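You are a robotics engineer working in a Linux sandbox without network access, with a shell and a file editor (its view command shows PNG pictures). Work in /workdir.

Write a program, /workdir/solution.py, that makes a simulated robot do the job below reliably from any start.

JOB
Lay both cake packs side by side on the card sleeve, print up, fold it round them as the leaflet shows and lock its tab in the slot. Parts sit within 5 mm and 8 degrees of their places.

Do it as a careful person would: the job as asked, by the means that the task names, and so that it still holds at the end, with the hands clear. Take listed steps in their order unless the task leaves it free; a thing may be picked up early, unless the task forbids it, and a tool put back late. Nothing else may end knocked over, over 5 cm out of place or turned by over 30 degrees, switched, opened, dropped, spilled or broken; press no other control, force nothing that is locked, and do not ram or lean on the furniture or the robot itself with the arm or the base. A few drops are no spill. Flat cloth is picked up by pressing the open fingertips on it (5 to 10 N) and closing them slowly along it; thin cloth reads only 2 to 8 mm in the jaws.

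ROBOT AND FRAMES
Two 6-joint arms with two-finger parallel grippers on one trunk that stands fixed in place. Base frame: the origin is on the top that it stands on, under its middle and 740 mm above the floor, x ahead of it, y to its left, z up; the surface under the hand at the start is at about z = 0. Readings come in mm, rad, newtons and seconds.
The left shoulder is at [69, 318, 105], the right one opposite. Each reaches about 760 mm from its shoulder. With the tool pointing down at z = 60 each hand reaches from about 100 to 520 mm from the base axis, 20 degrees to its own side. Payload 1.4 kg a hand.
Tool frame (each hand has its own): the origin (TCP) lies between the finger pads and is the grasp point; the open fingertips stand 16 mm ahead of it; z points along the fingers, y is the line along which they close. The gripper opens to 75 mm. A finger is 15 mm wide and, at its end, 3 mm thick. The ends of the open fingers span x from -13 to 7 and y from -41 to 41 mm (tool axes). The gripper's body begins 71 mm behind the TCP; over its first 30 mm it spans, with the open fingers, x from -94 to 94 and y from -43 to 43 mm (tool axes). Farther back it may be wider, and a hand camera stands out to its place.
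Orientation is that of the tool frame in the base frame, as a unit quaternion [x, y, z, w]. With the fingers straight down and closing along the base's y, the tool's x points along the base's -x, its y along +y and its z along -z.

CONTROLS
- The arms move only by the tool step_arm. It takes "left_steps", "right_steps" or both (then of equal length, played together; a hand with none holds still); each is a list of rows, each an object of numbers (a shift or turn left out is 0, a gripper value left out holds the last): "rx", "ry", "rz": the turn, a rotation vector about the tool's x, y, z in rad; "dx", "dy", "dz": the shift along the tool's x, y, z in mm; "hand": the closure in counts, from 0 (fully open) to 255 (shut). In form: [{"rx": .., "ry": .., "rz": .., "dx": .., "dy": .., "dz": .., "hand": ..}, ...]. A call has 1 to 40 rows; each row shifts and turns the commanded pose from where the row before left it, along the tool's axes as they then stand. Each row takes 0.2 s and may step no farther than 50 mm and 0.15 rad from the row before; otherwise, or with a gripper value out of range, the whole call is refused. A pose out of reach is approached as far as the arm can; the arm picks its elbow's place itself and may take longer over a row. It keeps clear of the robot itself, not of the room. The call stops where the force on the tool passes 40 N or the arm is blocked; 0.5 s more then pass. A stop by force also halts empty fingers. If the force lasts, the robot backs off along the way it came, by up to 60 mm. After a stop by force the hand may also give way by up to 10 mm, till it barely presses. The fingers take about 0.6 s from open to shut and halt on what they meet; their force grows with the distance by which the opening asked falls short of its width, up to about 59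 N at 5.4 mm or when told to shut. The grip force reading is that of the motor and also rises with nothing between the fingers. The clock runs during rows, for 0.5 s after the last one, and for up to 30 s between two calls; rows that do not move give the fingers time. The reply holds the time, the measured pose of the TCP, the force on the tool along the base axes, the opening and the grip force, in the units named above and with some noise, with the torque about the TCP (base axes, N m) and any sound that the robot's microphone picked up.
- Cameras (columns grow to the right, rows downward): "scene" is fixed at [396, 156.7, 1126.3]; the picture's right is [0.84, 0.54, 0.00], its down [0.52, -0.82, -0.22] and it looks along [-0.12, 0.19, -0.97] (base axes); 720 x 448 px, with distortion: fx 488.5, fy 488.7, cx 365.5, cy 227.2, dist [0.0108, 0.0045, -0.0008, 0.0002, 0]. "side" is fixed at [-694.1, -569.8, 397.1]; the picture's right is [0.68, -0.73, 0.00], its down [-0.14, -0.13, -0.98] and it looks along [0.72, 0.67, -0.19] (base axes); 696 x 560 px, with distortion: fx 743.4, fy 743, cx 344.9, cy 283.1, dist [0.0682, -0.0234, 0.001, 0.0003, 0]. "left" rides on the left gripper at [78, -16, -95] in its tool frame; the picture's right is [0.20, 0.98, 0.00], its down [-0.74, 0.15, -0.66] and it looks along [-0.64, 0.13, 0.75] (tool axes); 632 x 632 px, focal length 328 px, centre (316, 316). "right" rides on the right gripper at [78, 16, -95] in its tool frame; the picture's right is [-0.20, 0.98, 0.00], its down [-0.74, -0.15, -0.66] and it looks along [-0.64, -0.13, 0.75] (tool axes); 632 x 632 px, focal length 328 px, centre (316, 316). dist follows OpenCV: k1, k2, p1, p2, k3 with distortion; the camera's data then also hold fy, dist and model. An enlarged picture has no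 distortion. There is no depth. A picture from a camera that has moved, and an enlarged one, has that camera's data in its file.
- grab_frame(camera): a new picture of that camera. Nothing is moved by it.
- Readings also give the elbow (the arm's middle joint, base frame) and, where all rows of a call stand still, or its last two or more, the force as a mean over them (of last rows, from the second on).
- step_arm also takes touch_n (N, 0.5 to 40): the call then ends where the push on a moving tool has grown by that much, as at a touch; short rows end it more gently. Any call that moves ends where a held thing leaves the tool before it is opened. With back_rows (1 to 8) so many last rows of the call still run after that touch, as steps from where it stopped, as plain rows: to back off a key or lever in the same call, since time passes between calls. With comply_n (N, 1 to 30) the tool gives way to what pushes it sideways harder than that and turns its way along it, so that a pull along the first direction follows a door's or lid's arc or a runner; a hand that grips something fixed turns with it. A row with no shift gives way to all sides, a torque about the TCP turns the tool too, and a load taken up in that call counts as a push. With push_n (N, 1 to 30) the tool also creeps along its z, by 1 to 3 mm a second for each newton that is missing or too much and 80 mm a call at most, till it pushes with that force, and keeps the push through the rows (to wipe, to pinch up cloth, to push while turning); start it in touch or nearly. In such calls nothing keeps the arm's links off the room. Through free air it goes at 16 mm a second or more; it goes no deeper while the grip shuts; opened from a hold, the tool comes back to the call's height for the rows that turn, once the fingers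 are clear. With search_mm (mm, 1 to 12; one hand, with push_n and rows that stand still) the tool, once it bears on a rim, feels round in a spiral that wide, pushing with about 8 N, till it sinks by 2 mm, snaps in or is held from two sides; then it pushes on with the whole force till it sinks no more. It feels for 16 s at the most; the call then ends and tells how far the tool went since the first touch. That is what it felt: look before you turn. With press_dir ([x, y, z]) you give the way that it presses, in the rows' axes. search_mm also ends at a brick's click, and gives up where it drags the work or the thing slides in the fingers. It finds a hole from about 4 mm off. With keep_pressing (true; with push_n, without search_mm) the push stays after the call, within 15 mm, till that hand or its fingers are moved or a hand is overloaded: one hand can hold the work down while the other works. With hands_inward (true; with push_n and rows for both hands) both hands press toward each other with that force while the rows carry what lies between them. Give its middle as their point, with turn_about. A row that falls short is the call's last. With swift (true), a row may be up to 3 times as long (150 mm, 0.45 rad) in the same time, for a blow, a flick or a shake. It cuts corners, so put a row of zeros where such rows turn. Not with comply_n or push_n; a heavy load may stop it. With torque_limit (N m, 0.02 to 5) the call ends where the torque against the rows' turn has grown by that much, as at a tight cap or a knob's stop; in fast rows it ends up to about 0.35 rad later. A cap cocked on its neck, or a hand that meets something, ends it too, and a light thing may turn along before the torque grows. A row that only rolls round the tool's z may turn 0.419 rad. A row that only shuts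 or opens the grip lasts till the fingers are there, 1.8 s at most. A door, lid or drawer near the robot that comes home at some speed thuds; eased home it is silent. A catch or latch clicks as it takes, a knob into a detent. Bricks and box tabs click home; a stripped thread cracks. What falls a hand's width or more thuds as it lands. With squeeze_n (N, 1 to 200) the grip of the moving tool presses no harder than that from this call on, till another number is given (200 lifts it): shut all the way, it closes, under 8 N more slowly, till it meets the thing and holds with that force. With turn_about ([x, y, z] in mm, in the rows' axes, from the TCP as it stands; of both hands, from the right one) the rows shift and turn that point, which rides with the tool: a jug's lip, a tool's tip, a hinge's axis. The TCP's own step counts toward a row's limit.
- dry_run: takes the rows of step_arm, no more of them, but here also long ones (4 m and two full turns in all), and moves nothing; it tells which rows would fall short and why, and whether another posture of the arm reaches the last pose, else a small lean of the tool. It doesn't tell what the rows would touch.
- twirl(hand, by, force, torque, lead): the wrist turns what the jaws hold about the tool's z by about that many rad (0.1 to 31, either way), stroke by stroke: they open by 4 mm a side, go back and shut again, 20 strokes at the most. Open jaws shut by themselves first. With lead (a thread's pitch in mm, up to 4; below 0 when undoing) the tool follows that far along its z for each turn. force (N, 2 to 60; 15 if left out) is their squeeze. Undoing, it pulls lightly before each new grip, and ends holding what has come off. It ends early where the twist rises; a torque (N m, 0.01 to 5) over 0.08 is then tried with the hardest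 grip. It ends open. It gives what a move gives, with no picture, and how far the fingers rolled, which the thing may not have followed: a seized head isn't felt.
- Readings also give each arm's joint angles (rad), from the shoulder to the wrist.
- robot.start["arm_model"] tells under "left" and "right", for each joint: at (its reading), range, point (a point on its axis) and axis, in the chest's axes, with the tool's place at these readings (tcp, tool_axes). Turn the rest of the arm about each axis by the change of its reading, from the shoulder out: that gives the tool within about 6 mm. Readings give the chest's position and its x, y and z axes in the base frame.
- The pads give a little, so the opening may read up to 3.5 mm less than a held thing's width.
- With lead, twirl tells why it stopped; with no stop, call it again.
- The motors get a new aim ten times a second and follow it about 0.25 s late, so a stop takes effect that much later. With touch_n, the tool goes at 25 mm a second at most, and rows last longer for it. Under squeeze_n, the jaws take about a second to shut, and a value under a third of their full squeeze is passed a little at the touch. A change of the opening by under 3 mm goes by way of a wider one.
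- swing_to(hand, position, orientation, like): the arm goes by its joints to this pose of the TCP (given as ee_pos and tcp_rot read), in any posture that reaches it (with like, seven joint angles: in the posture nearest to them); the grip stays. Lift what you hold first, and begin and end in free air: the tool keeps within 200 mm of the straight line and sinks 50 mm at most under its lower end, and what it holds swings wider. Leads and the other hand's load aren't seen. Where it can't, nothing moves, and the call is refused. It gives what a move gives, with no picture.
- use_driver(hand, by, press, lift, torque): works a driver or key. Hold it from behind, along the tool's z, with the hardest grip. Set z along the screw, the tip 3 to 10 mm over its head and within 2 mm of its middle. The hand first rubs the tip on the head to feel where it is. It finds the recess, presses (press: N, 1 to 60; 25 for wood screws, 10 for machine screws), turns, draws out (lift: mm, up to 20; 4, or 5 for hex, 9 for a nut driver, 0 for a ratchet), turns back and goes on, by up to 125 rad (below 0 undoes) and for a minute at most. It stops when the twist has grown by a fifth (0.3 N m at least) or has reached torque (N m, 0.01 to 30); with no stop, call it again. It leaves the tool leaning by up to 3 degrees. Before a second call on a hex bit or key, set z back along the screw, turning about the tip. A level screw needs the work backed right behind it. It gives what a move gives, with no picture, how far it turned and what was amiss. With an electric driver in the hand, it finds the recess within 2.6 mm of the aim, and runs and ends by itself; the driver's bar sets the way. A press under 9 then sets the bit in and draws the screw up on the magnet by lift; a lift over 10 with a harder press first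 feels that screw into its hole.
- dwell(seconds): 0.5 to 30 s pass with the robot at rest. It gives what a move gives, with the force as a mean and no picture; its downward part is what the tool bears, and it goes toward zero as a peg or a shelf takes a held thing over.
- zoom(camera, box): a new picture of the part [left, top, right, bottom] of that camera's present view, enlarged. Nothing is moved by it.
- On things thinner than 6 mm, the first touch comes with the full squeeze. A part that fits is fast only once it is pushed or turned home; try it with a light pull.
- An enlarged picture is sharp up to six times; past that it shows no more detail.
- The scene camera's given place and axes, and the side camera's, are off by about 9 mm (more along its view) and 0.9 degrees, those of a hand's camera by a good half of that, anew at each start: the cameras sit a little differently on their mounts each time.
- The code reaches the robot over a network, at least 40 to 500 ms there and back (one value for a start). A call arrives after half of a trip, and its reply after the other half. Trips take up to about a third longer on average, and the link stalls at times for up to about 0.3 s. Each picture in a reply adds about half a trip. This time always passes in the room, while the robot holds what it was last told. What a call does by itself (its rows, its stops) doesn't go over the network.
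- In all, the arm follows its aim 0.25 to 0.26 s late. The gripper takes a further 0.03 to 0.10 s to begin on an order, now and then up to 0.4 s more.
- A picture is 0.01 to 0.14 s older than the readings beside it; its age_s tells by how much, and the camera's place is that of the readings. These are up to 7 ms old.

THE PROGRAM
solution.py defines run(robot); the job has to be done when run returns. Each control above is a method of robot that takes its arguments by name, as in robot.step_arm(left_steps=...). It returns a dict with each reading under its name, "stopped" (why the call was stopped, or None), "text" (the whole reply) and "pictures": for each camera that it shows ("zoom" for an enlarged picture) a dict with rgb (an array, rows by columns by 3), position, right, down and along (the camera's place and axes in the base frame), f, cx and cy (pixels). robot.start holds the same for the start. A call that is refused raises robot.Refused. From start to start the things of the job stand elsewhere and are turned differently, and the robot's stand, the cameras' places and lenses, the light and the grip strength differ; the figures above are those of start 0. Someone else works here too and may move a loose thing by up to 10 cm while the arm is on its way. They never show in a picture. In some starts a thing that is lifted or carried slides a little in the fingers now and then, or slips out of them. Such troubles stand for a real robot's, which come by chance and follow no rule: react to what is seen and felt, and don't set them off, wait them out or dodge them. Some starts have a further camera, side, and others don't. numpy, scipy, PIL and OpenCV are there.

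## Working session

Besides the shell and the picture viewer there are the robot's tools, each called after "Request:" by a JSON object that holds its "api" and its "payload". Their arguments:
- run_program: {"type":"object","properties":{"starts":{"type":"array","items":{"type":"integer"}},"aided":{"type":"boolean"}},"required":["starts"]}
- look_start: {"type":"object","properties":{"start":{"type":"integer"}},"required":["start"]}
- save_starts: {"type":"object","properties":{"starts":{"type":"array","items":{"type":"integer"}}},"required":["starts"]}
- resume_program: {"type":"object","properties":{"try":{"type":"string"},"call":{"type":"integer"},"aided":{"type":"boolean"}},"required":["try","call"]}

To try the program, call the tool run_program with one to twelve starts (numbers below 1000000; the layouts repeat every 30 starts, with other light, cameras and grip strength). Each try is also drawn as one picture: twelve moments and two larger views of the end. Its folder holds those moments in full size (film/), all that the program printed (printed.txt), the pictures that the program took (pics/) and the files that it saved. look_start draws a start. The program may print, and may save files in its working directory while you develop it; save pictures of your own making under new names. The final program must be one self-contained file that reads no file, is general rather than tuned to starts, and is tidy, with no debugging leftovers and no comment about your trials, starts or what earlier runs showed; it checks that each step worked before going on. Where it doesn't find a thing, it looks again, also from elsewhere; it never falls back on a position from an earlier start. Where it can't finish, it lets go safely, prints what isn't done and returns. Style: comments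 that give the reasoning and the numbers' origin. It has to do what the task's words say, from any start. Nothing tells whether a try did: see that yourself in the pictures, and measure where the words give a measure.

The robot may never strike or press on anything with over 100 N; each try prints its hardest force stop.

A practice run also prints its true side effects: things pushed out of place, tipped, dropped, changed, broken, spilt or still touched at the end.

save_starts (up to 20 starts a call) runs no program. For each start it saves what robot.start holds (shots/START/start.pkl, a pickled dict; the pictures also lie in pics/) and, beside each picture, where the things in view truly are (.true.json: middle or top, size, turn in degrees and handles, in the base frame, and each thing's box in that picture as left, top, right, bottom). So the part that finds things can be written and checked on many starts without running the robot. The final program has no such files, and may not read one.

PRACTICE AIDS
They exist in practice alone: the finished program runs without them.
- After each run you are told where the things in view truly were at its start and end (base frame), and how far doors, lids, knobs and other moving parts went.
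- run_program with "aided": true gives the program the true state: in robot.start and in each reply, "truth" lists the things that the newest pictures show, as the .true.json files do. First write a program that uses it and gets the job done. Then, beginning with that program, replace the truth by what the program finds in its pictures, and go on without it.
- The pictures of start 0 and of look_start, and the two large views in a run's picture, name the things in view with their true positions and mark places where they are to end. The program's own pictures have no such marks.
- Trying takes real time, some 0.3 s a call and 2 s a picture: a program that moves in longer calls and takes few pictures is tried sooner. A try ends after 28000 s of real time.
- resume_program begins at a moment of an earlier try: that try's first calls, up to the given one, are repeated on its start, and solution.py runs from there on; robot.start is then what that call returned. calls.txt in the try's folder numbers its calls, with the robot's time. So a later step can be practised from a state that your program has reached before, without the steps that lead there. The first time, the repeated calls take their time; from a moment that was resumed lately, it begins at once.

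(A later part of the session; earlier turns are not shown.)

View /workdir/view/ov0.jpg

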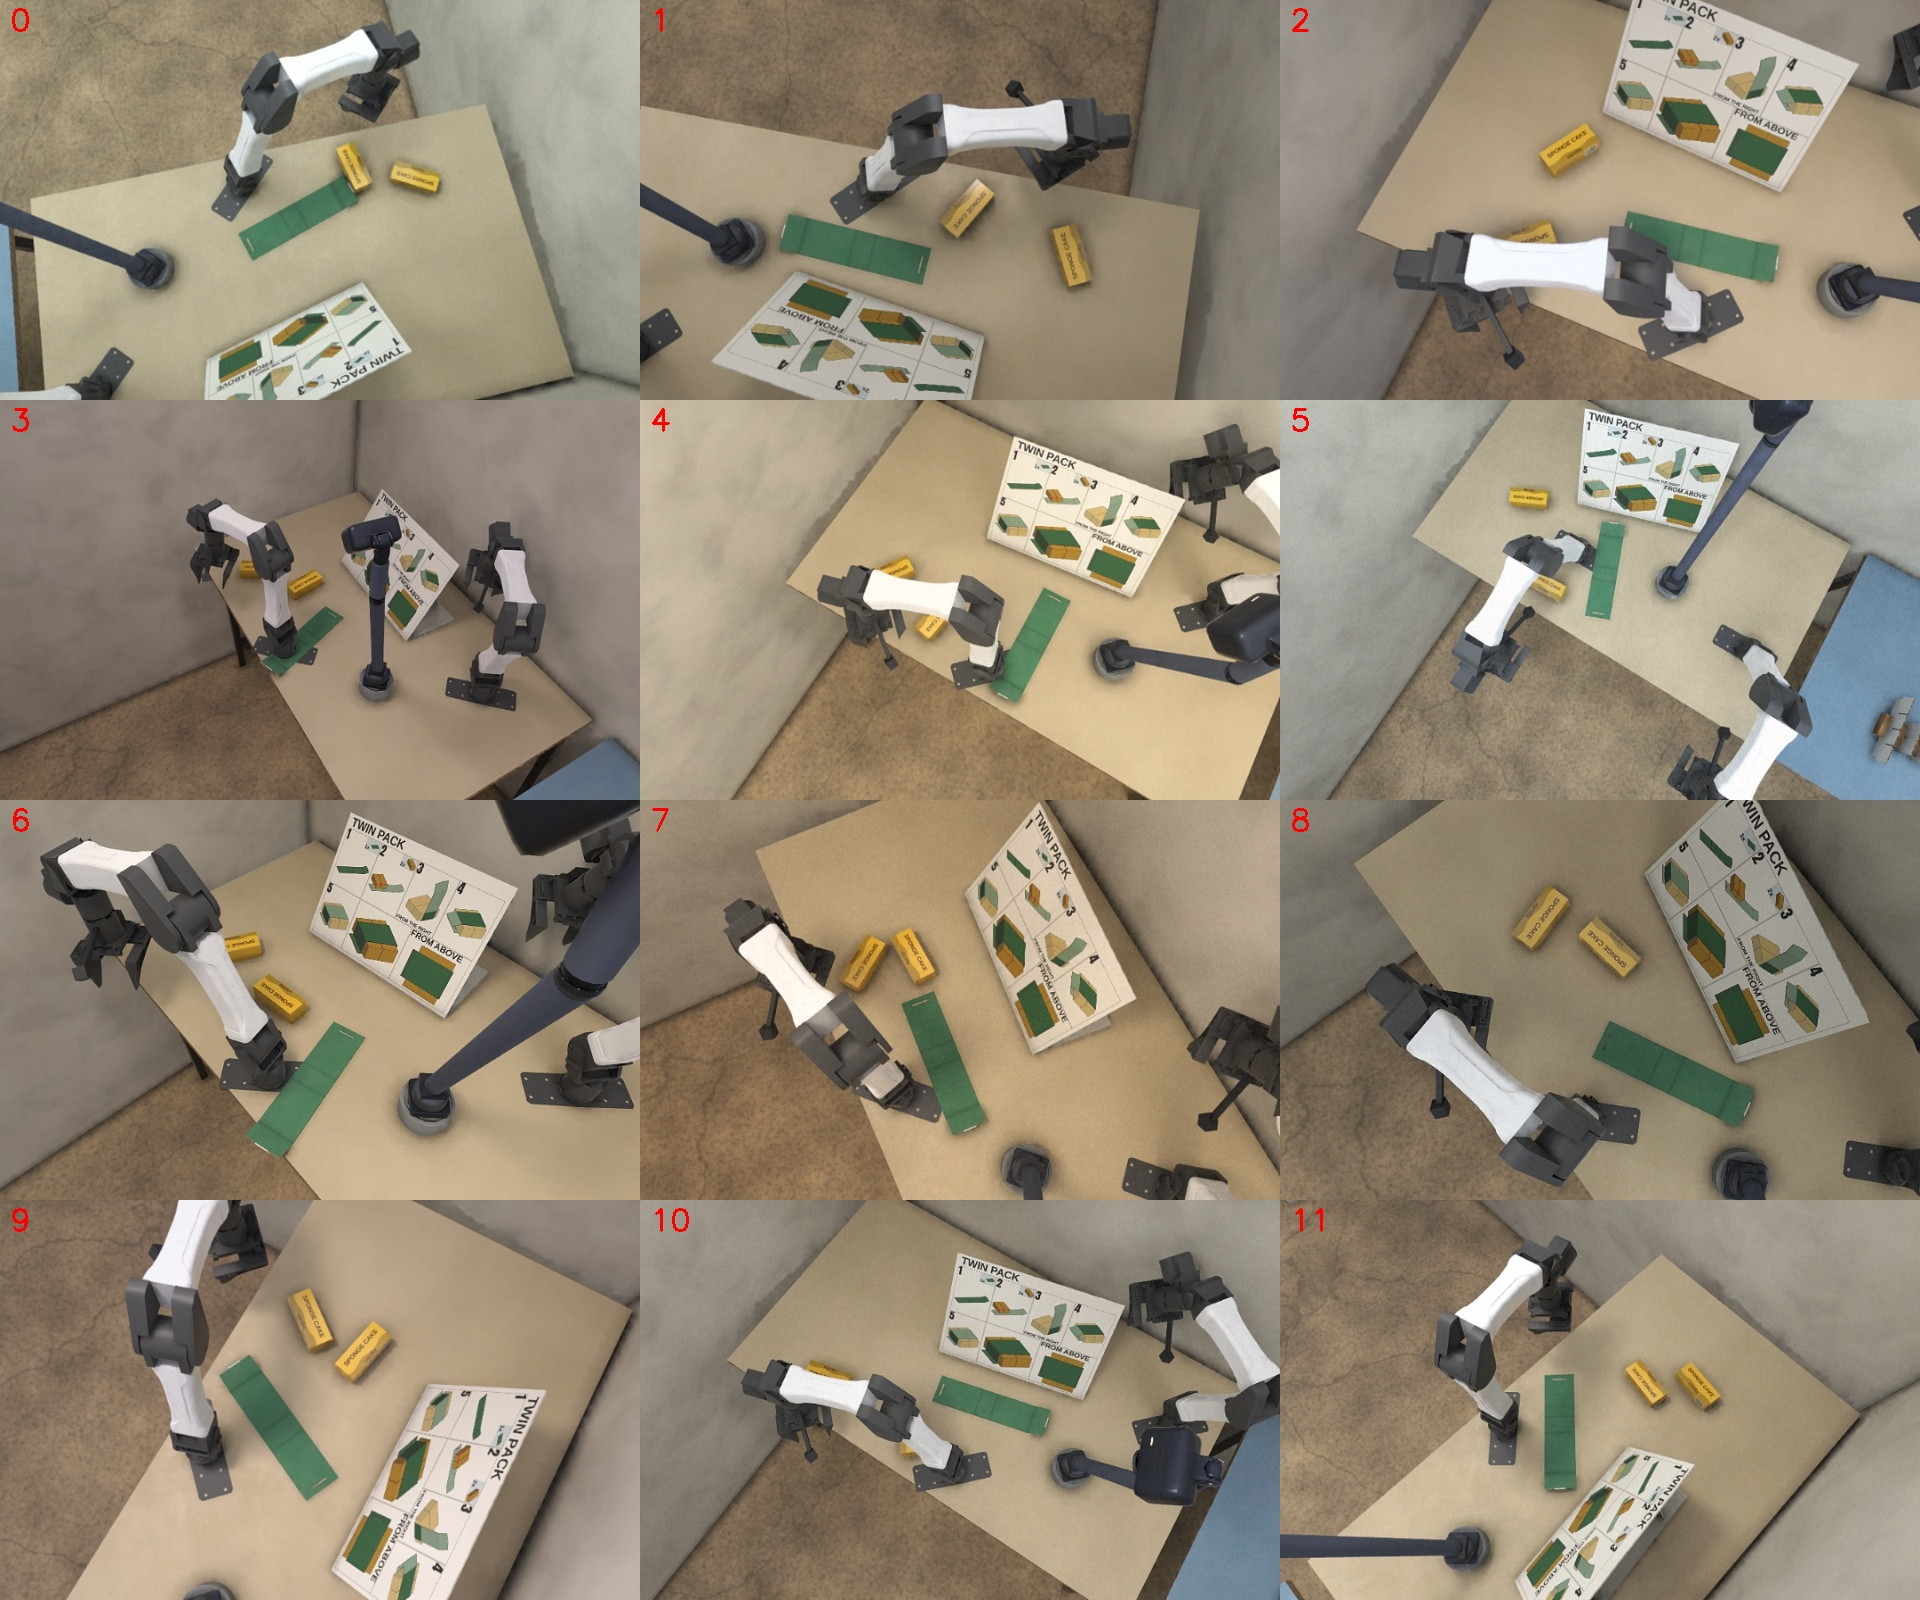

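View /workdir/view/ov1.jpg

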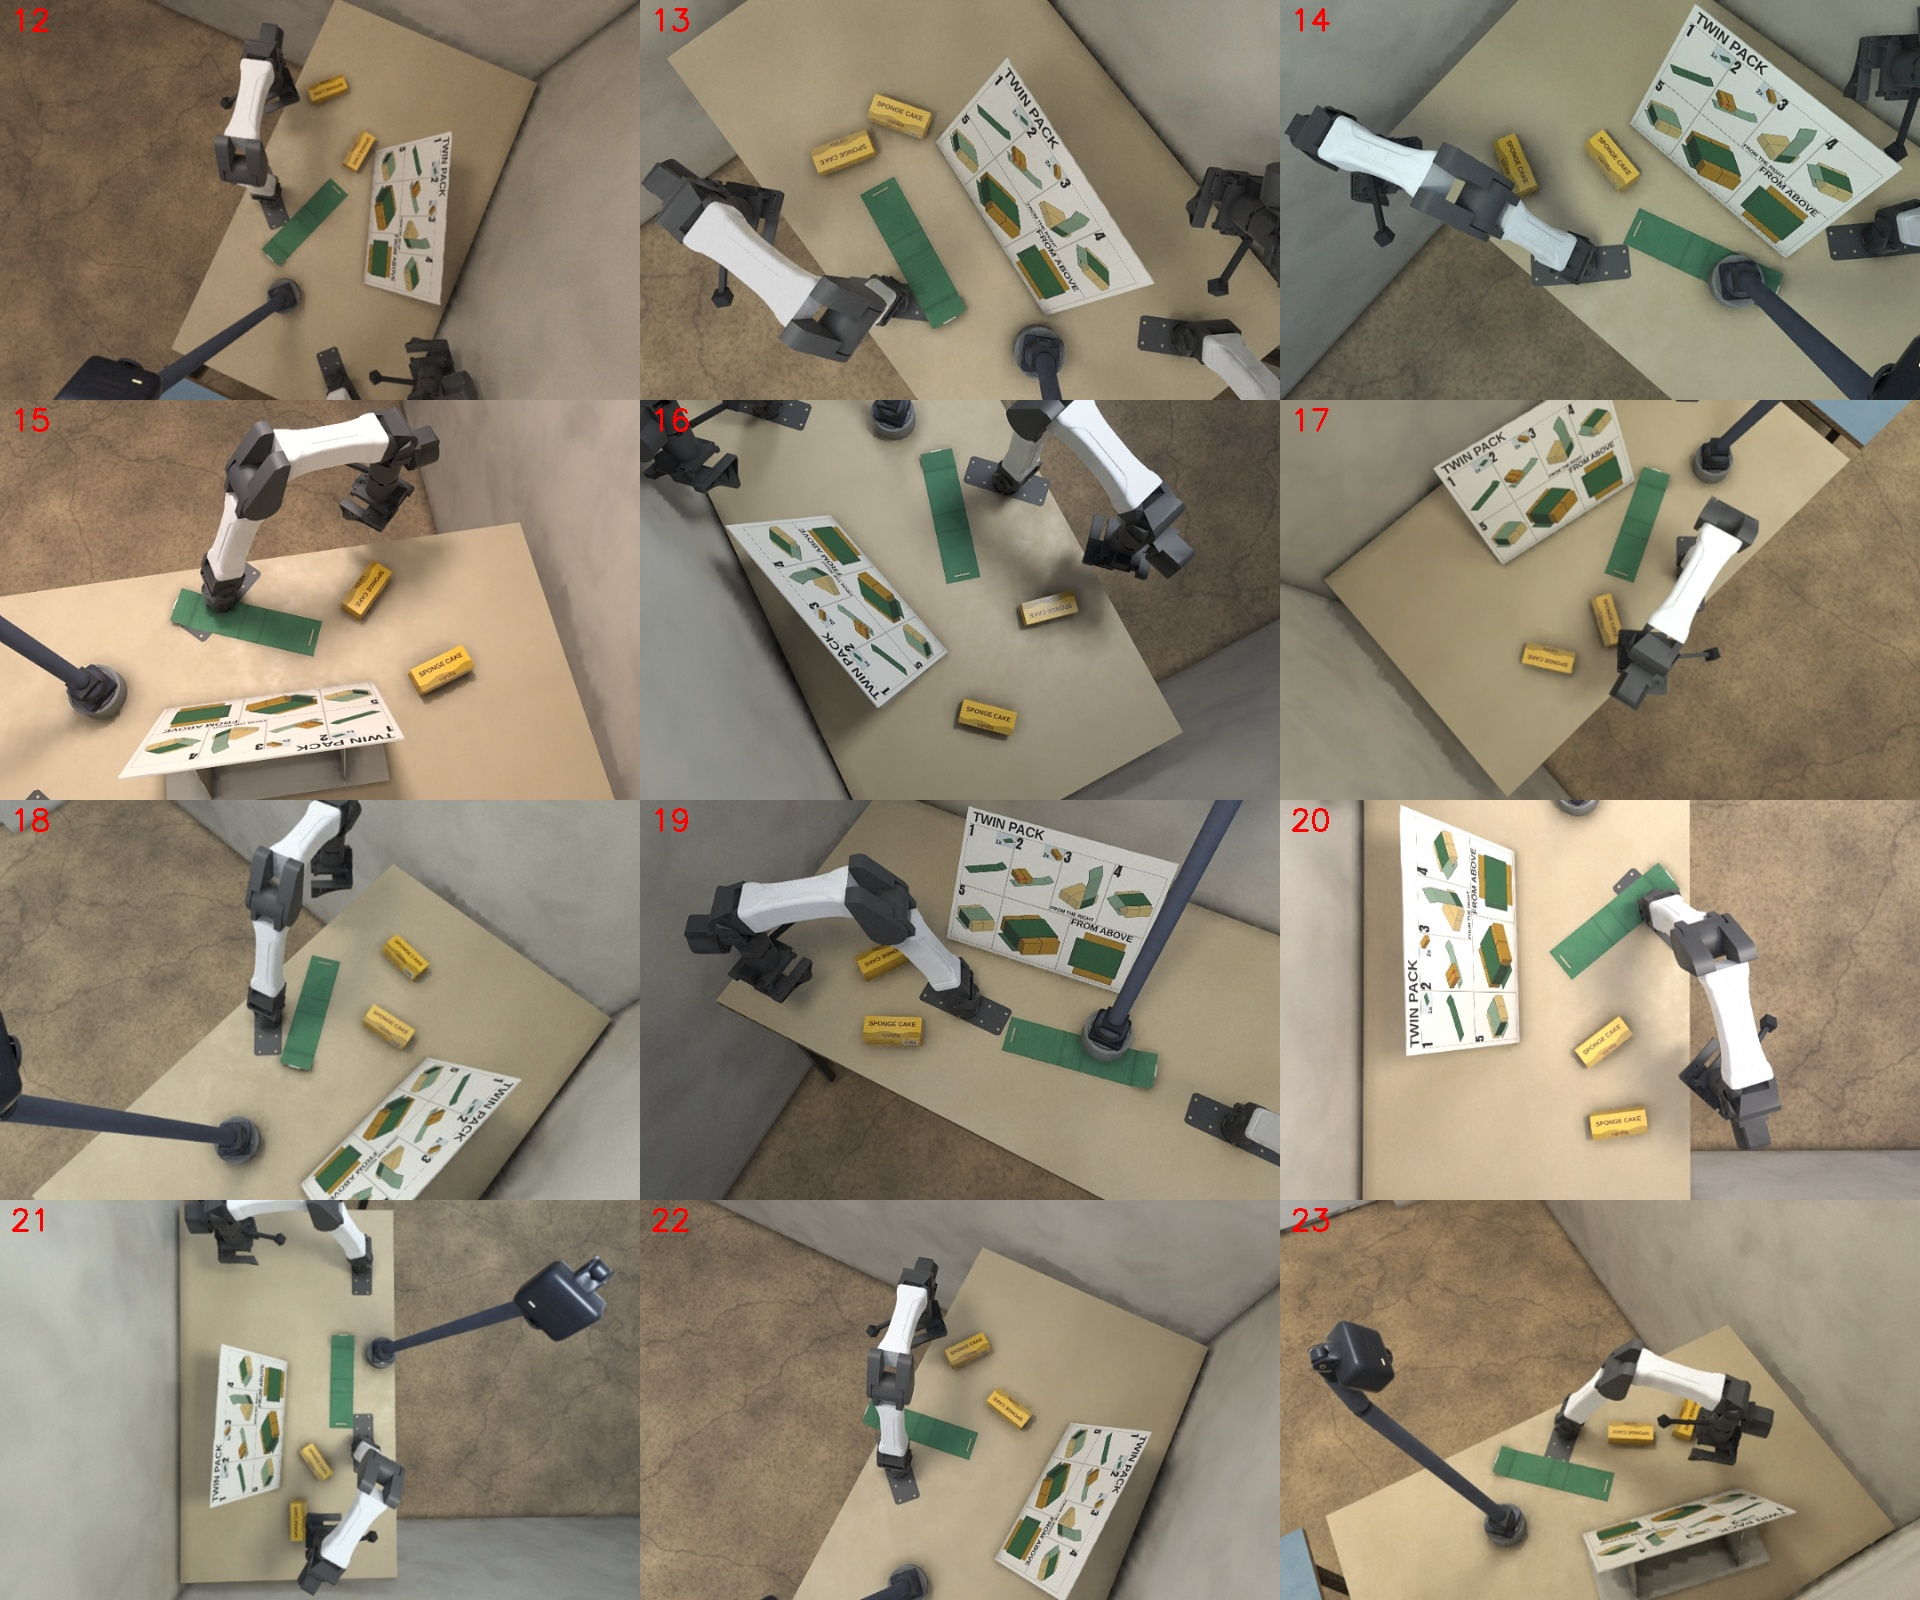

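View /workdir/view/ov2.jpg

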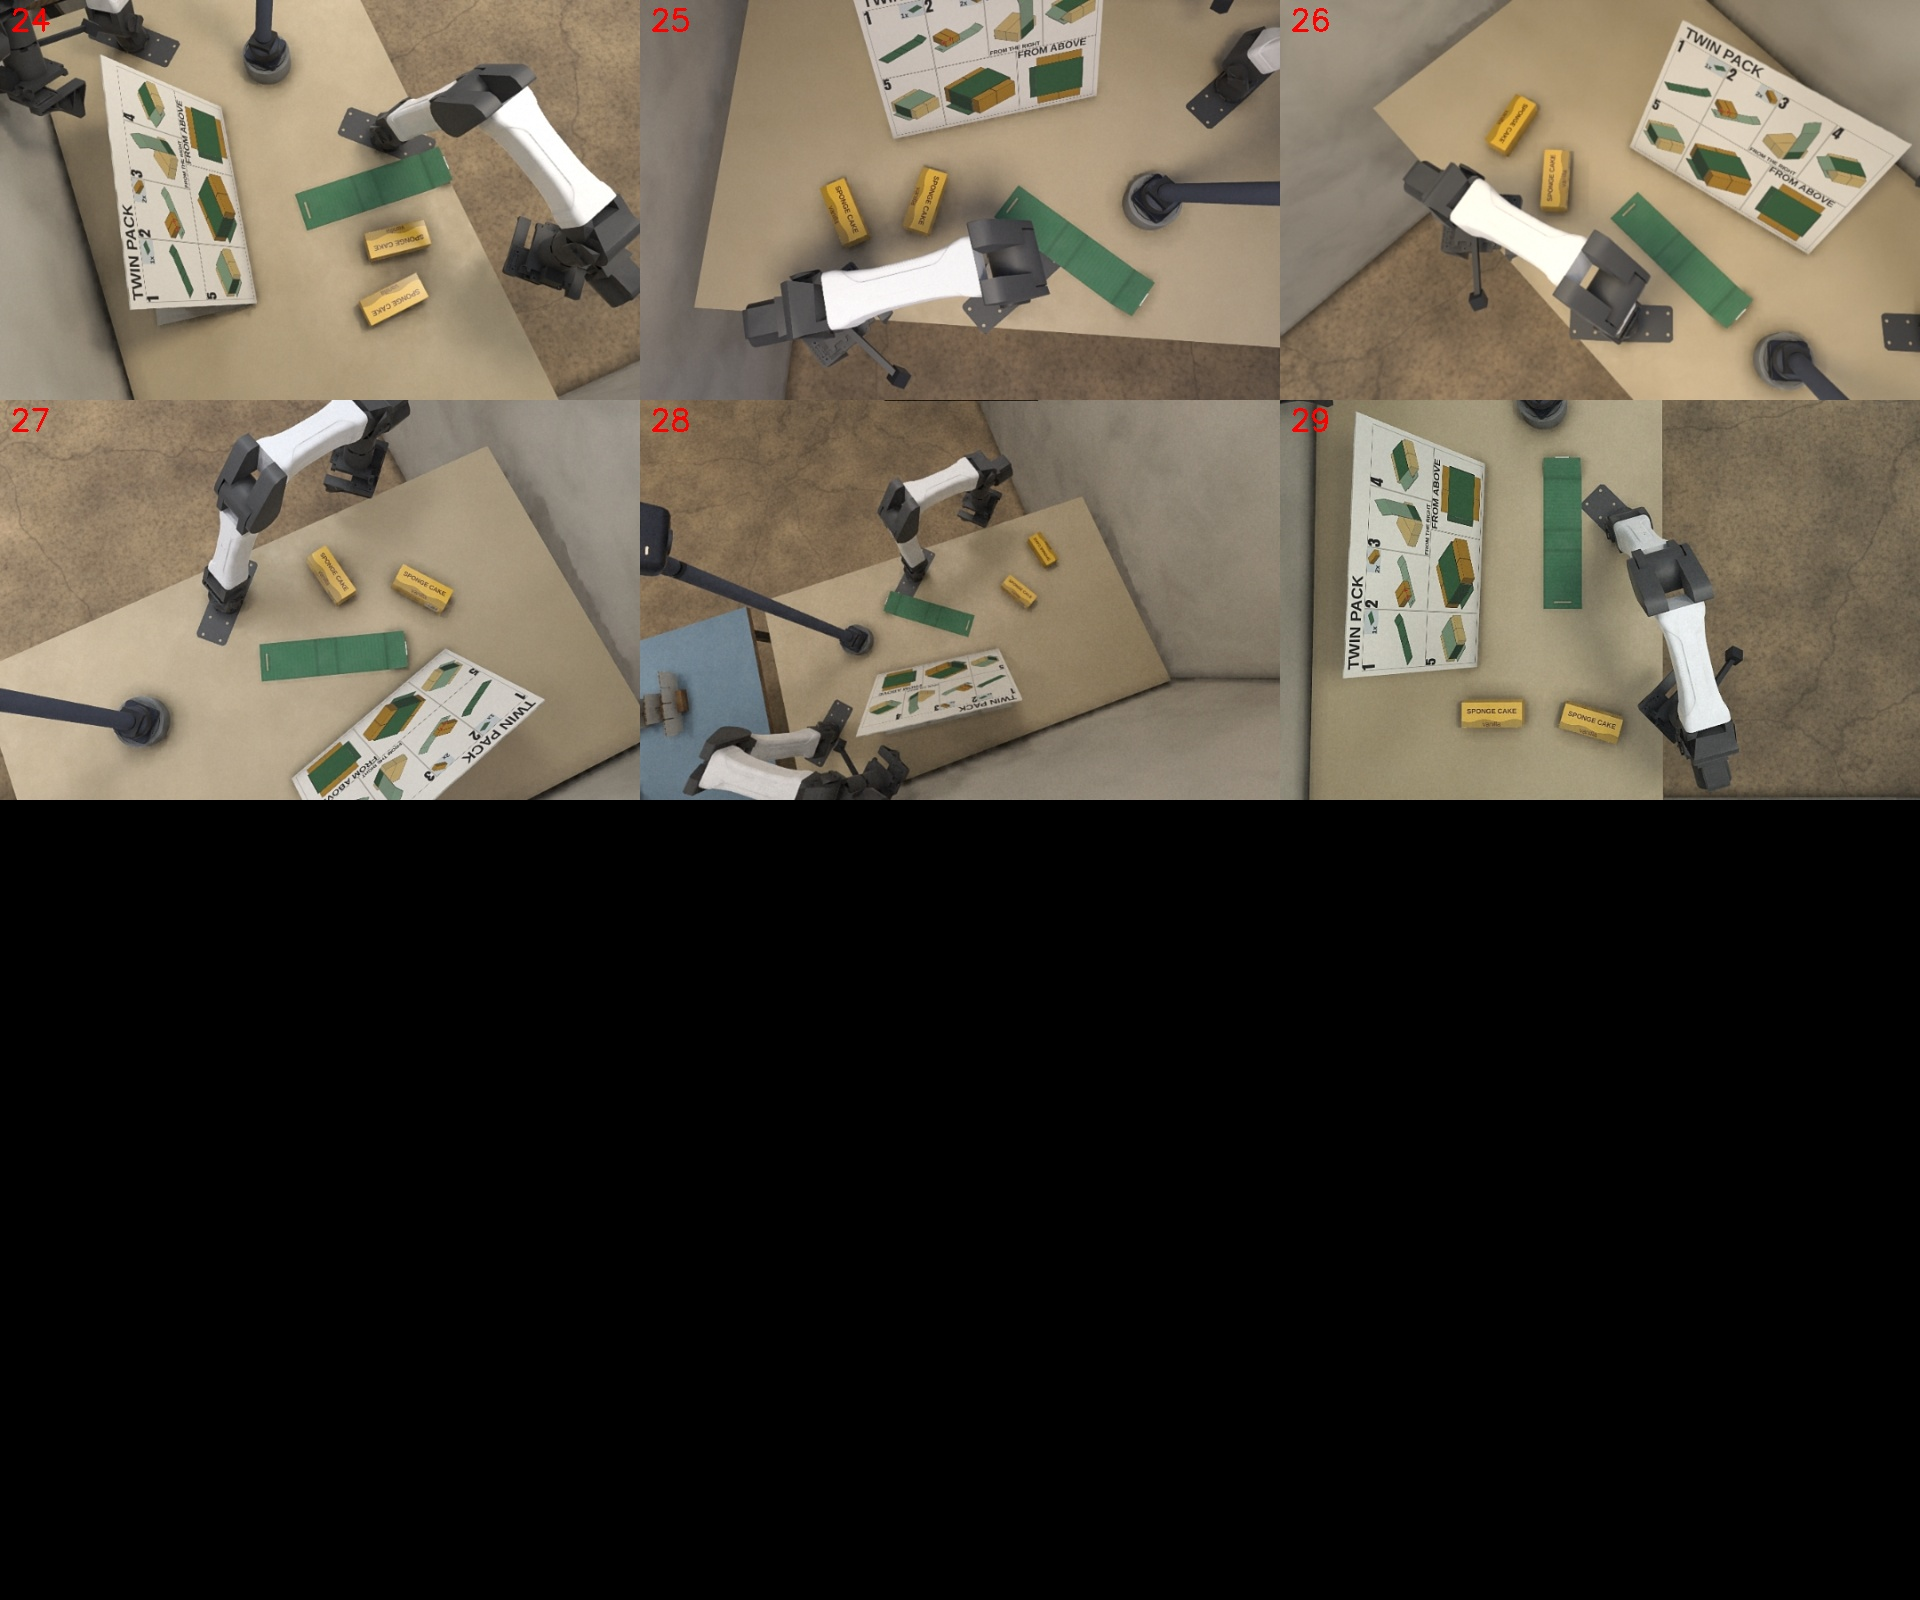

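```bash
cd /workdir; cat > solution.py <<'E'
import numpy as np
def run(robot):
    print(robot.start.get('truth'))
    r=robot.zoom(camera='scene', box=[340,10,600,260])
    print(r['text'], {k:v for k,v in r['pictures']['zoom'].items() if k!='rgb'}, r['pictures']['zoom']['rgb'].shape)
    print(r.keys())
    r=robot.zoom(camera='scene', box=[345,20,475,130])
    r=robot.zoom(camera='scene', box=[340,100,470,210])
    r=robot.zoom(camera='scene', box=[450,60,580,170])
    r=robot.zoom(camera='scene', box=[330,230,430,320])
    r=robot.zoom(camera='scene', box=[260,330,360,420])
    print([m for m in dir(robot) if not m.startswith('_')])
E
```

```text
(no output)
```

Request:
{"api": "run_program", "payload": {"starts": [6], "aided": true}}

```text
start 6: the program ran to its end; ended at 1 s after 6 calls; force stops 0; side effects: none; picture: runs/004_start6/film.png
truly, at the start (base frame, mm): card sleeve middle [128.0, 173.0, 1.0], turned 151.0 degrees; cake pack middle [243.0, 302.0, 20.0], turned 51.0 degrees; cake pack middle [396.0, 431.0, 20.0], turned 111.0 degrees; twin pack leaflet middle [428.0, 34.0, 133.0], turned -130.0 degrees; card sleeve top panel middle [-10.0, 249.0, 1.0], turned to -0.0 degrees (shut 90.0, open 0.0); card sleeve tab wall middle [-75.0, 285.0, 8.0], turned to 20.0 degrees (shut 90.0, open 0.0); card sleeve side wall middle [55.0, 213.0, 1.0], turned to -0.0 degrees (shut 90.0, open 0.0)
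truly, at the end (base frame, mm): card sleeve middle [128.0, 173.0, 1.0], turned 151.0 degrees; cake pack middle [243.0, 302.0, 20.0], turned 51.0 degrees; cake pack middle [396.0, 431.0, 20.0], turned 111.0 degrees; twin pack leaflet middle [428.0, 34.0, 133.0], turned -130.0 degrees; card sleeve top panel middle [-10.0, 249.0, 1.0], turned to -0.0 degrees (shut 90.0, open 0.0); card sleeve tab wall middle [-75.0, 285.0, 8.0], turned to 20.0 degrees (shut 90.0, open 0.0); card sleeve side wall middle [55.0, 213.0, 1.0], turned to -0.0 degrees (shut 90.0, open 0.0)
truly, parts that move: card sleeve top panel turns from 90 (shut) to 0 (open) degrees: -0 at the start, -0 to -0 on the way, -0 at the end; card sleeve tab wall turns from 90 (shut) to 0 (open) degrees: 20 at the start, 20 to 20 on the way, 20 at the end; card sleeve side wall turns from 90 (shut) to 0 (open) degrees: -0 at the start, -0 to -0 on the way, -0 at the end
[{'name': 'card sleeve', 'centre': [128.0, 173.0, 1.0], 'size': [121.0, 80.0, 2.0], 'yaw': 151.0, 'tilt': 0, 'foot_top_z': [0.0, 2.0]}, {'name': 'cake pack', 'centre': [243.0, 302.0, 20.0], 'size': [120.0, 50.0, 40.0], 'yaw': 51.0, 'tilt': 0, 'foot_top_z': [0.0, 40.0]}, {'name': 'cake pack', 'centre': [396.0, 431.0, 20.0], 'size': [120.0, 50.0, 40.0], 'yaw': 111.0, 'tilt': 0, 'foot_top_z': [0.0, 40.0]}, {'name': 'twin pack leaflet', 'centre': [428.0, 34.0, 133.0], 'size': [420.0, 193.0, 265.0], 'yaw': -130.0, 'tilt': 0, 'foot_top_z': [0.0, 265.0]}, {'name': 'card sleeve top panel', 'centre': [-10.0, 249.0, 1.0], 'moves': 'turns', 'axis': [0.48, 0.87, 0.0], 'pivot': [37.0, 223.0, 1.0], 'now': -0.0, 'shut_open': [90.0, 0.0]}, {'name': 'card sleeve tab wall', 'centre': [-75.0, 285.0, 8.0], 'handles': [[-86.0, 291.0, 13.0]], 'moves': 'turns', 'axis':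 [0.48, 0.87, 0.0], 'pivot': [-57.0, 275.0, 1.0], 'now': 20.0, 'shut_open': [90.0, 0.0]}, {'name': 'card sleeve side wall', 'centre': [55.0, 213.0, 1.0], 'moves': 'turns', 'axis': [0.48, 0.87, 0.0], 'pivot': [75.0, 202.0, 1.0], 'now': -0.0, 'shut_open': [90.0, 0.0]}]
1.81 times; it has an f, cx and cy of its own {'position': array([-388.1,  157.2,  780.3]), 'right': array([ 0.0566, -0.9984,  0.    ]), 'down': array([-0.7738, -0.0438, -0.6319]), 'along': array([ 0.6309,  0.0357, -0.775 ]), 'f': 884.4, 'cx': 171.9, 'cy': 390.8, 'age_s': 0.088} (450, 720, 3)
dict_keys(['stopped', 'text', '1.81 times; it has an f, cx and cy of its own', 'truth', 'pictures'])
['Refused', 'start']
```

```bash
cd /workdir; ls -R runs/004_start6; cat runs/004_start6/calls.txt
```

```text
runs/004_start6:
calls.txt
film
film.png
pics
printed.txt
solution.py

runs/004_start6/film:
00_0s.png
01_0s.png
02_0s.png
03_0s.png
04_0s.png
05_0s.png
06_1s.png
07_1s.png
08_1s.png
09_1s.png
10_1s.png
11_1s.png

runs/004_start6/pics:
000_left.json
000_left.png
000_right.json
000_right.png
000_scene.json
000_scene.png
000_side.json
000_side.png
001_zoom.json
001_zoom.png
002_zoom.json
002_zoom.png
003_zoom.json
003_zoom.png
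004_zoom.json
004_zoom.png
005_zoom.json
005_zoom.png
006_zoom.json
006_zoom.png
1 0.1 s zoom
2 0.2 s zoom
3 0.4 s zoom
4 0.5 s zoom
5 0.6 s zoom
6 0.8 s zoom
```

View /workdir/runs/004_start6/film.png

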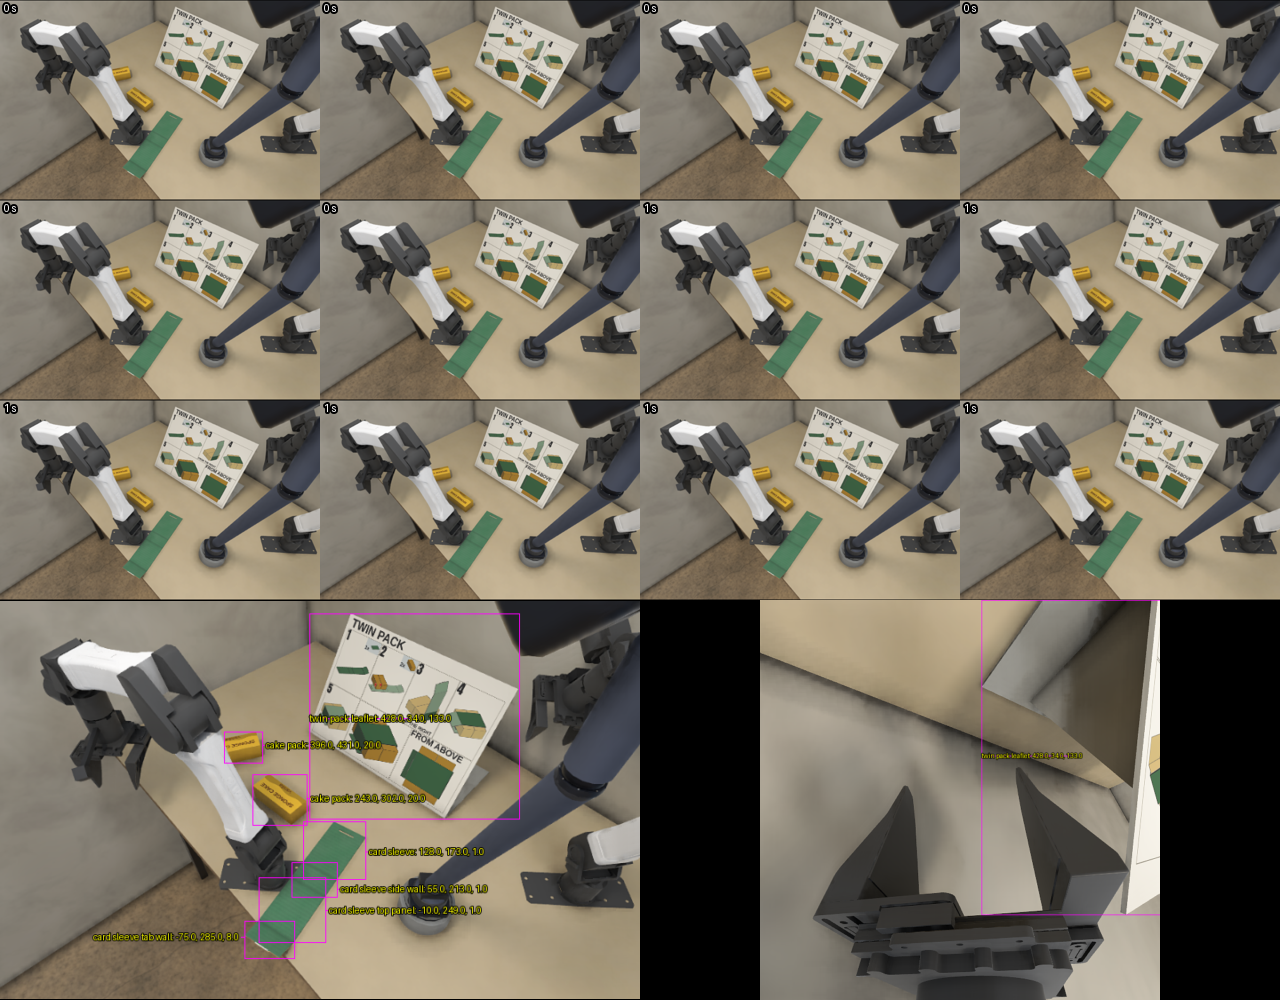

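```bash
cd /workdir; cat > dev/mont.py <<'E'
import sys, cv2, numpy as np, os
def mont(files,out,cols=3,w=640,h=None):
    ims=[]
    for f in files:
        im=cv2.imread(f); hh=h or int(w*im.shape[0]/im.shape[1])
        s=w/im.shape[1]; im=cv2.resize(im,None,fx=s,fy=s,interpolation=cv2.INTER_AREA if s<1 else cv2.INTER_CUBIC)
        cv2.putText(im,os.path.basename(f)[:-4],(5,18),0,0.55,(0,0,255),2)
        ims.append(im)
    rows=[]
    for i in range(0,len(ims),cols):
        r=ims[i:i+cols]; H=max(x.shape[0] for x in r)
        r=[cv2.copyMakeBorder(x,0,H-x.shape[0],0,w-x.shape[1],0) for x in r]
        while len(r)<cols: r.append(np.zeros_like(r[0]))
        rows.append(np.hstack(r))
    cv2.imwrite(out,np.vstack(rows))
if __name__=='__main__':
    mont(sys.argv[4:],sys.argv[1],int(sys.argv[2]),int(sys.argv[3]))
E
python3 dev/mont.py view/a.jpg 2 900 runs/004_start6/pics/*zoom.png
```

```text
(no output)
```

View /workdir/view/a.jpg

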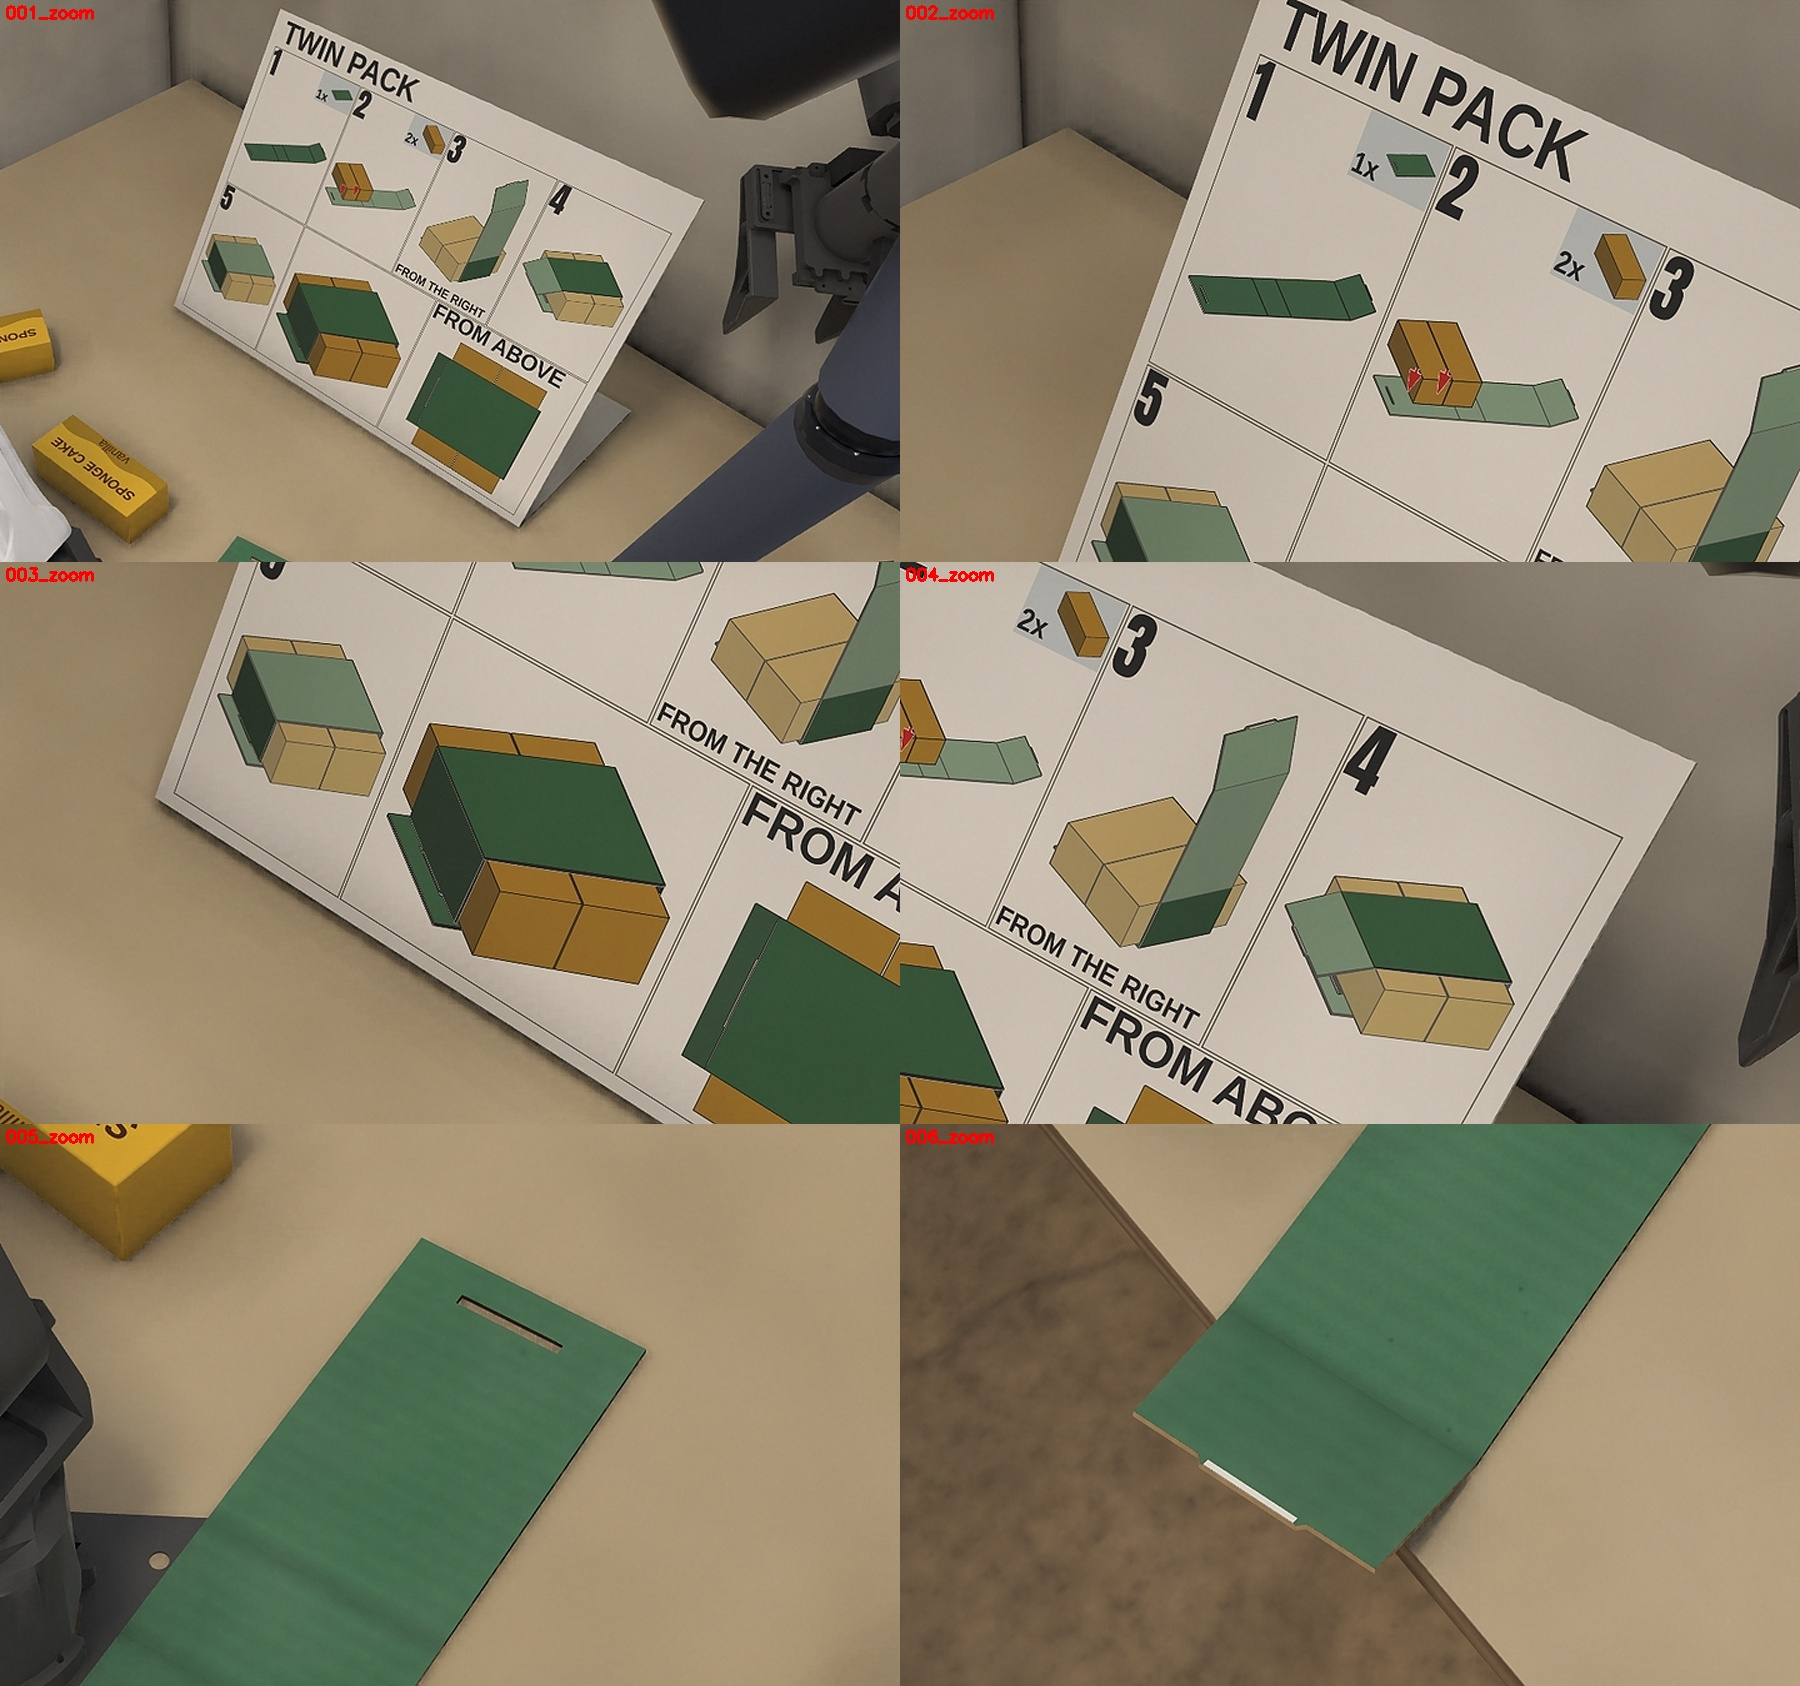

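```bash
cd /workdir; cat > dev/kin0.py <<'E'
import pickle, numpy as np
from scipy.spatial.transform import Rotation as Rot
np.set_printoptions(precision=3,suppress=True,linewidth=150)
def fk(m,q,pts=False):
    R=np.eye(3);t=np.zeros(3);P=[];A=[]
    for i in range(7):
        a=np.array(m['axis'][i]);p=np.array(m['point'][i])
        P.append(R@p+t);A.append(R@a)
        if not a.any(): continue
        a=a/np.linalg.norm(a)
        Ri=Rot.from_rotvec(a*(q[i]-m['at'][i])).as_matrix()
        t=t+R@(p-Ri@p);R=R@Ri
    out=R@np.array(m['tcp'])+t+[0,0,105], R@np.array(m['tool_axes']).T
    return out+(np.array(P)+[0,0,105],np.array(A)) if pts else out
D=[pickle.load(open(f'shots/{s}/start.pkl','rb')) for s in range(30)]
for side in ('left','right'):
  for s in (0,3,5,19):
    m=D[s]['arm_model'][side]
    p,R,P,A=fk(m,[0,0,0,np.pi/2,0,np.pi/2,0],True)
    print(side,s,p,R.T.ravel());
    if s==0: print(np.hstack([P,A]))
  m=D[0]['arm_model'][side]
  for s in (1,3,5,19,21,23):
    p,R=fk(m,D[s][side+'_joint angles'])
    print(s,D[s][side+'_joint angles'],p-D[s][side+'_ee_pos'],np.degrees((Rot.from_matrix(R)*Rot.from_quat(D[s][side+'_tcp_rot']).inv()).as_rotvec()))
for s in range(30):
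    p=D[s]['pictures']['left']; R=Rot.from_quat(D[s]['left_tcp_rot']).as_matrix()
    if s<6: print(s,p['rgb'].shape,p['f'],p['cx'],p['cy'],R.T@(p['position']-D[s]['left_ee_pos']),R.T@p['right'],R.T@p['along'], p.get('dist'), D[s]['pictures']['scene']['f'],D[s]['pictures']['scene']['dist'])
print([ (round(d['pictures']['left']['f']),round(d['pictures']['scene']['f'])) for d in D])
E
python3 dev/kin0.py
```

```text
left 0 [565.315 300.034 385.095] [ 0. -0. -1. -0.  1. -0.  1.  0.  0.]
[[ 60.    300.     64.1     0.      0.     -1.   ]
 [ 80.041 299.947 105.      0.      1.      0.   ]
 [ 80.041 299.947 105.      0.      0.      0.   ]
 [ 79.92  299.981 369.042   0.      1.     -0.   ]
 [324.985 300.003 429.036   0.      1.     -0.   ]
 [398.957 300.    468.508  -0.     -0.      1.   ]
 [434.302 300.011 429.029  -1.     -0.     -0.   ]]
left 3 [565.308 299.945 385.117] [ 0. -0. -1. -0.  1. -0.  1. -0.  0.]
left 5 [565.263 300.045 385.091] [-0.  0. -1. -0.  1.  0.  1.  0. -0.]
left 19 [565.296 299.981 384.962] [-0. -0. -1.  0.  1. -0.  1. -0. -0.]
1 [-1.086, 0.372, 0.0, 1.398, 1.354, 1.583, -1.08] [0.406 0.341 0.272] [ 0.081 -0.082  0.007]
3 [-1.021, 0.019, 0.0, 1.702, 1.421, 1.581, -1.014] [ 0.468 -0.055  0.018] [-0.049  0.053 -0.055]
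5 [0.007, 0.449, 0.0, 1.337, 1.377, 1.566, 0.009] [ 0.476 -0.22  -0.131] [ 0.083 -0.037  0.004]
19 [0.007, 0.45, 0.0, 1.337, 1.386, 1.566, 0.007] [-0.471 -0.317 -0.195] [0.085 0.077 0.005]
21 [-1.03, 0.024, 0.0, 1.799, 1.307, 1.585, -1.028] [0.042 0.039 0.091] [ 0.08   0.013 -0.108]
23 [0.007, 0.454, 0.0, 1.279, 1.433, 1.566, 0.005] [ 0.06  -0.143  0.094] [ 0.08   0.019 -0.11 ]
right 0 [ 565.415 -299.993  385.02 ] [-0. -0. -1. -0.  1. -0.  1.  0. -0.]
[[  60.    -300.      64.1      0.       0.       1.   ]
 [  80.008 -299.988  105.      -0.       1.       0.   ]
 [  80.008 -299.988  105.       0.       0.       0.   ]
 [  80.001 -299.94   369.057   -0.       1.      -0.   ]
 [ 325.071 -299.961  429.069   -0.       1.       0.   ]
 [ 399.087 -299.942  468.528   -0.      -0.      -1.   ]
 [ 434.374 -299.971  429.005    1.       0.      -0.   ]]
right 3 [ 565.333 -300.004  384.935] [-0. -0. -1.  0.  1.  0.  1. -0. -0.]
right 5 [ 565.278 -299.98   385.07 ] [-0. -0. -1. -0.  1. -0.  1.  0. -0.]
right 19 [ 565.209 -300.003  384.925] [-0.  0. -1.  0.  1.  0.  1. -0. -0.]
1 [0.175, -0.367, 0.0, 1.943, 1.07, 1.532, 0.187] [-0.272 -0.168 -0.119] [-0.043  0.028 -0.01 ]
3 [0.176, -0.367, 0.0, 1.941, 1.073, 1.531, 0.183] [-0.004  0.199 -0.313] [ 0.057 -0.031  0.074]
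5 [0.007, 0.464, 0.0, 1.285, 1.429, 1.564, 0.007] [ 0.116  0.095 -0.313] [ 0.03   0.028 -0.001]
19 [-1.086, 0.37, 0.0, 1.417, 1.34, 1.58, -1.082] [-0.241  0.153 -0.022] [0.048 0.078 0.002]
21 [0.007, 0.464, 0.0, 1.285, 1.431, 1.566, 0.007] [-0.159  0.459 -0.51 ] [-0.086  0.027  0.003]
23 [0.176, -0.37, 0.0, 1.941, 1.068, 1.527, 0.19] [ 0.061 -0.185  0.042] [ 0.014  0.059 -0.026]
0 (632, 632, 3) 327.9 316.0 316.0 [ 78.454 -14.987 -95.065] [ 0.202  0.979 -0.   ] [-0.643  0.133  0.755] None 488.5 [ 0.011  0.004 -0.001  0.     0.   ]
1 (632, 632, 3) 327.9 316.0 316.0 [ 77.478 -15.032 -95.215] [ 0.203  0.979 -0.002] [-0.643  0.135  0.754] None 601.3 [ 0.011  0.004 -0.001  0.     0.   ]
2 (632, 632, 3) 327.9 316.0 316.0 [ 78.052 -16.875 -95.211] [ 0.202  0.979 -0.   ] [-0.643  0.133  0.754] None 601.3 [ 0.011  0.004 -0.001  0.     0.   ]
3 (632, 632, 3) 327.9 316.0 316.0 [ 77.192 -15.313 -95.281] [ 0.202  0.979 -0.   ] [-0.642  0.132  0.755] None 601.3 [ 0.011  0.004 -0.001  0.     0.   ]
4 (632, 632, 3) 327.9 316.0 316.0 [ 76.624 -16.316 -95.086] [0.203 0.979 0.001] [-0.643  0.132  0.754] None 601.3 [ 0.011  0.004 -0.001  0.     0.   ]
5 (632, 632, 3) 327.9 316.0 316.0 [ 78.048 -17.123 -95.205] [ 0.203  0.979 -0.001] [-0.643  0.134  0.754] None 405.4 [ 0.011  0.004 -0.001  0.     0.   ]
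[(328, 488), (328, 601), (328, 601), (328, 601), (328, 601), (328, 405), (328, 490), (328, 538), (328, 601), (328, 601), (328, 601), (328, 483), (328, 396), (328, 582), (328, 579), (328, 601), (328, 545), (328, 474), (328, 482), (328, 601), (328, 567), (328, 382), (328, 601), (328, 601), (328, 601), (328, 601), (328, 601), (328, 584), (328, 349), (328, 601)]
```

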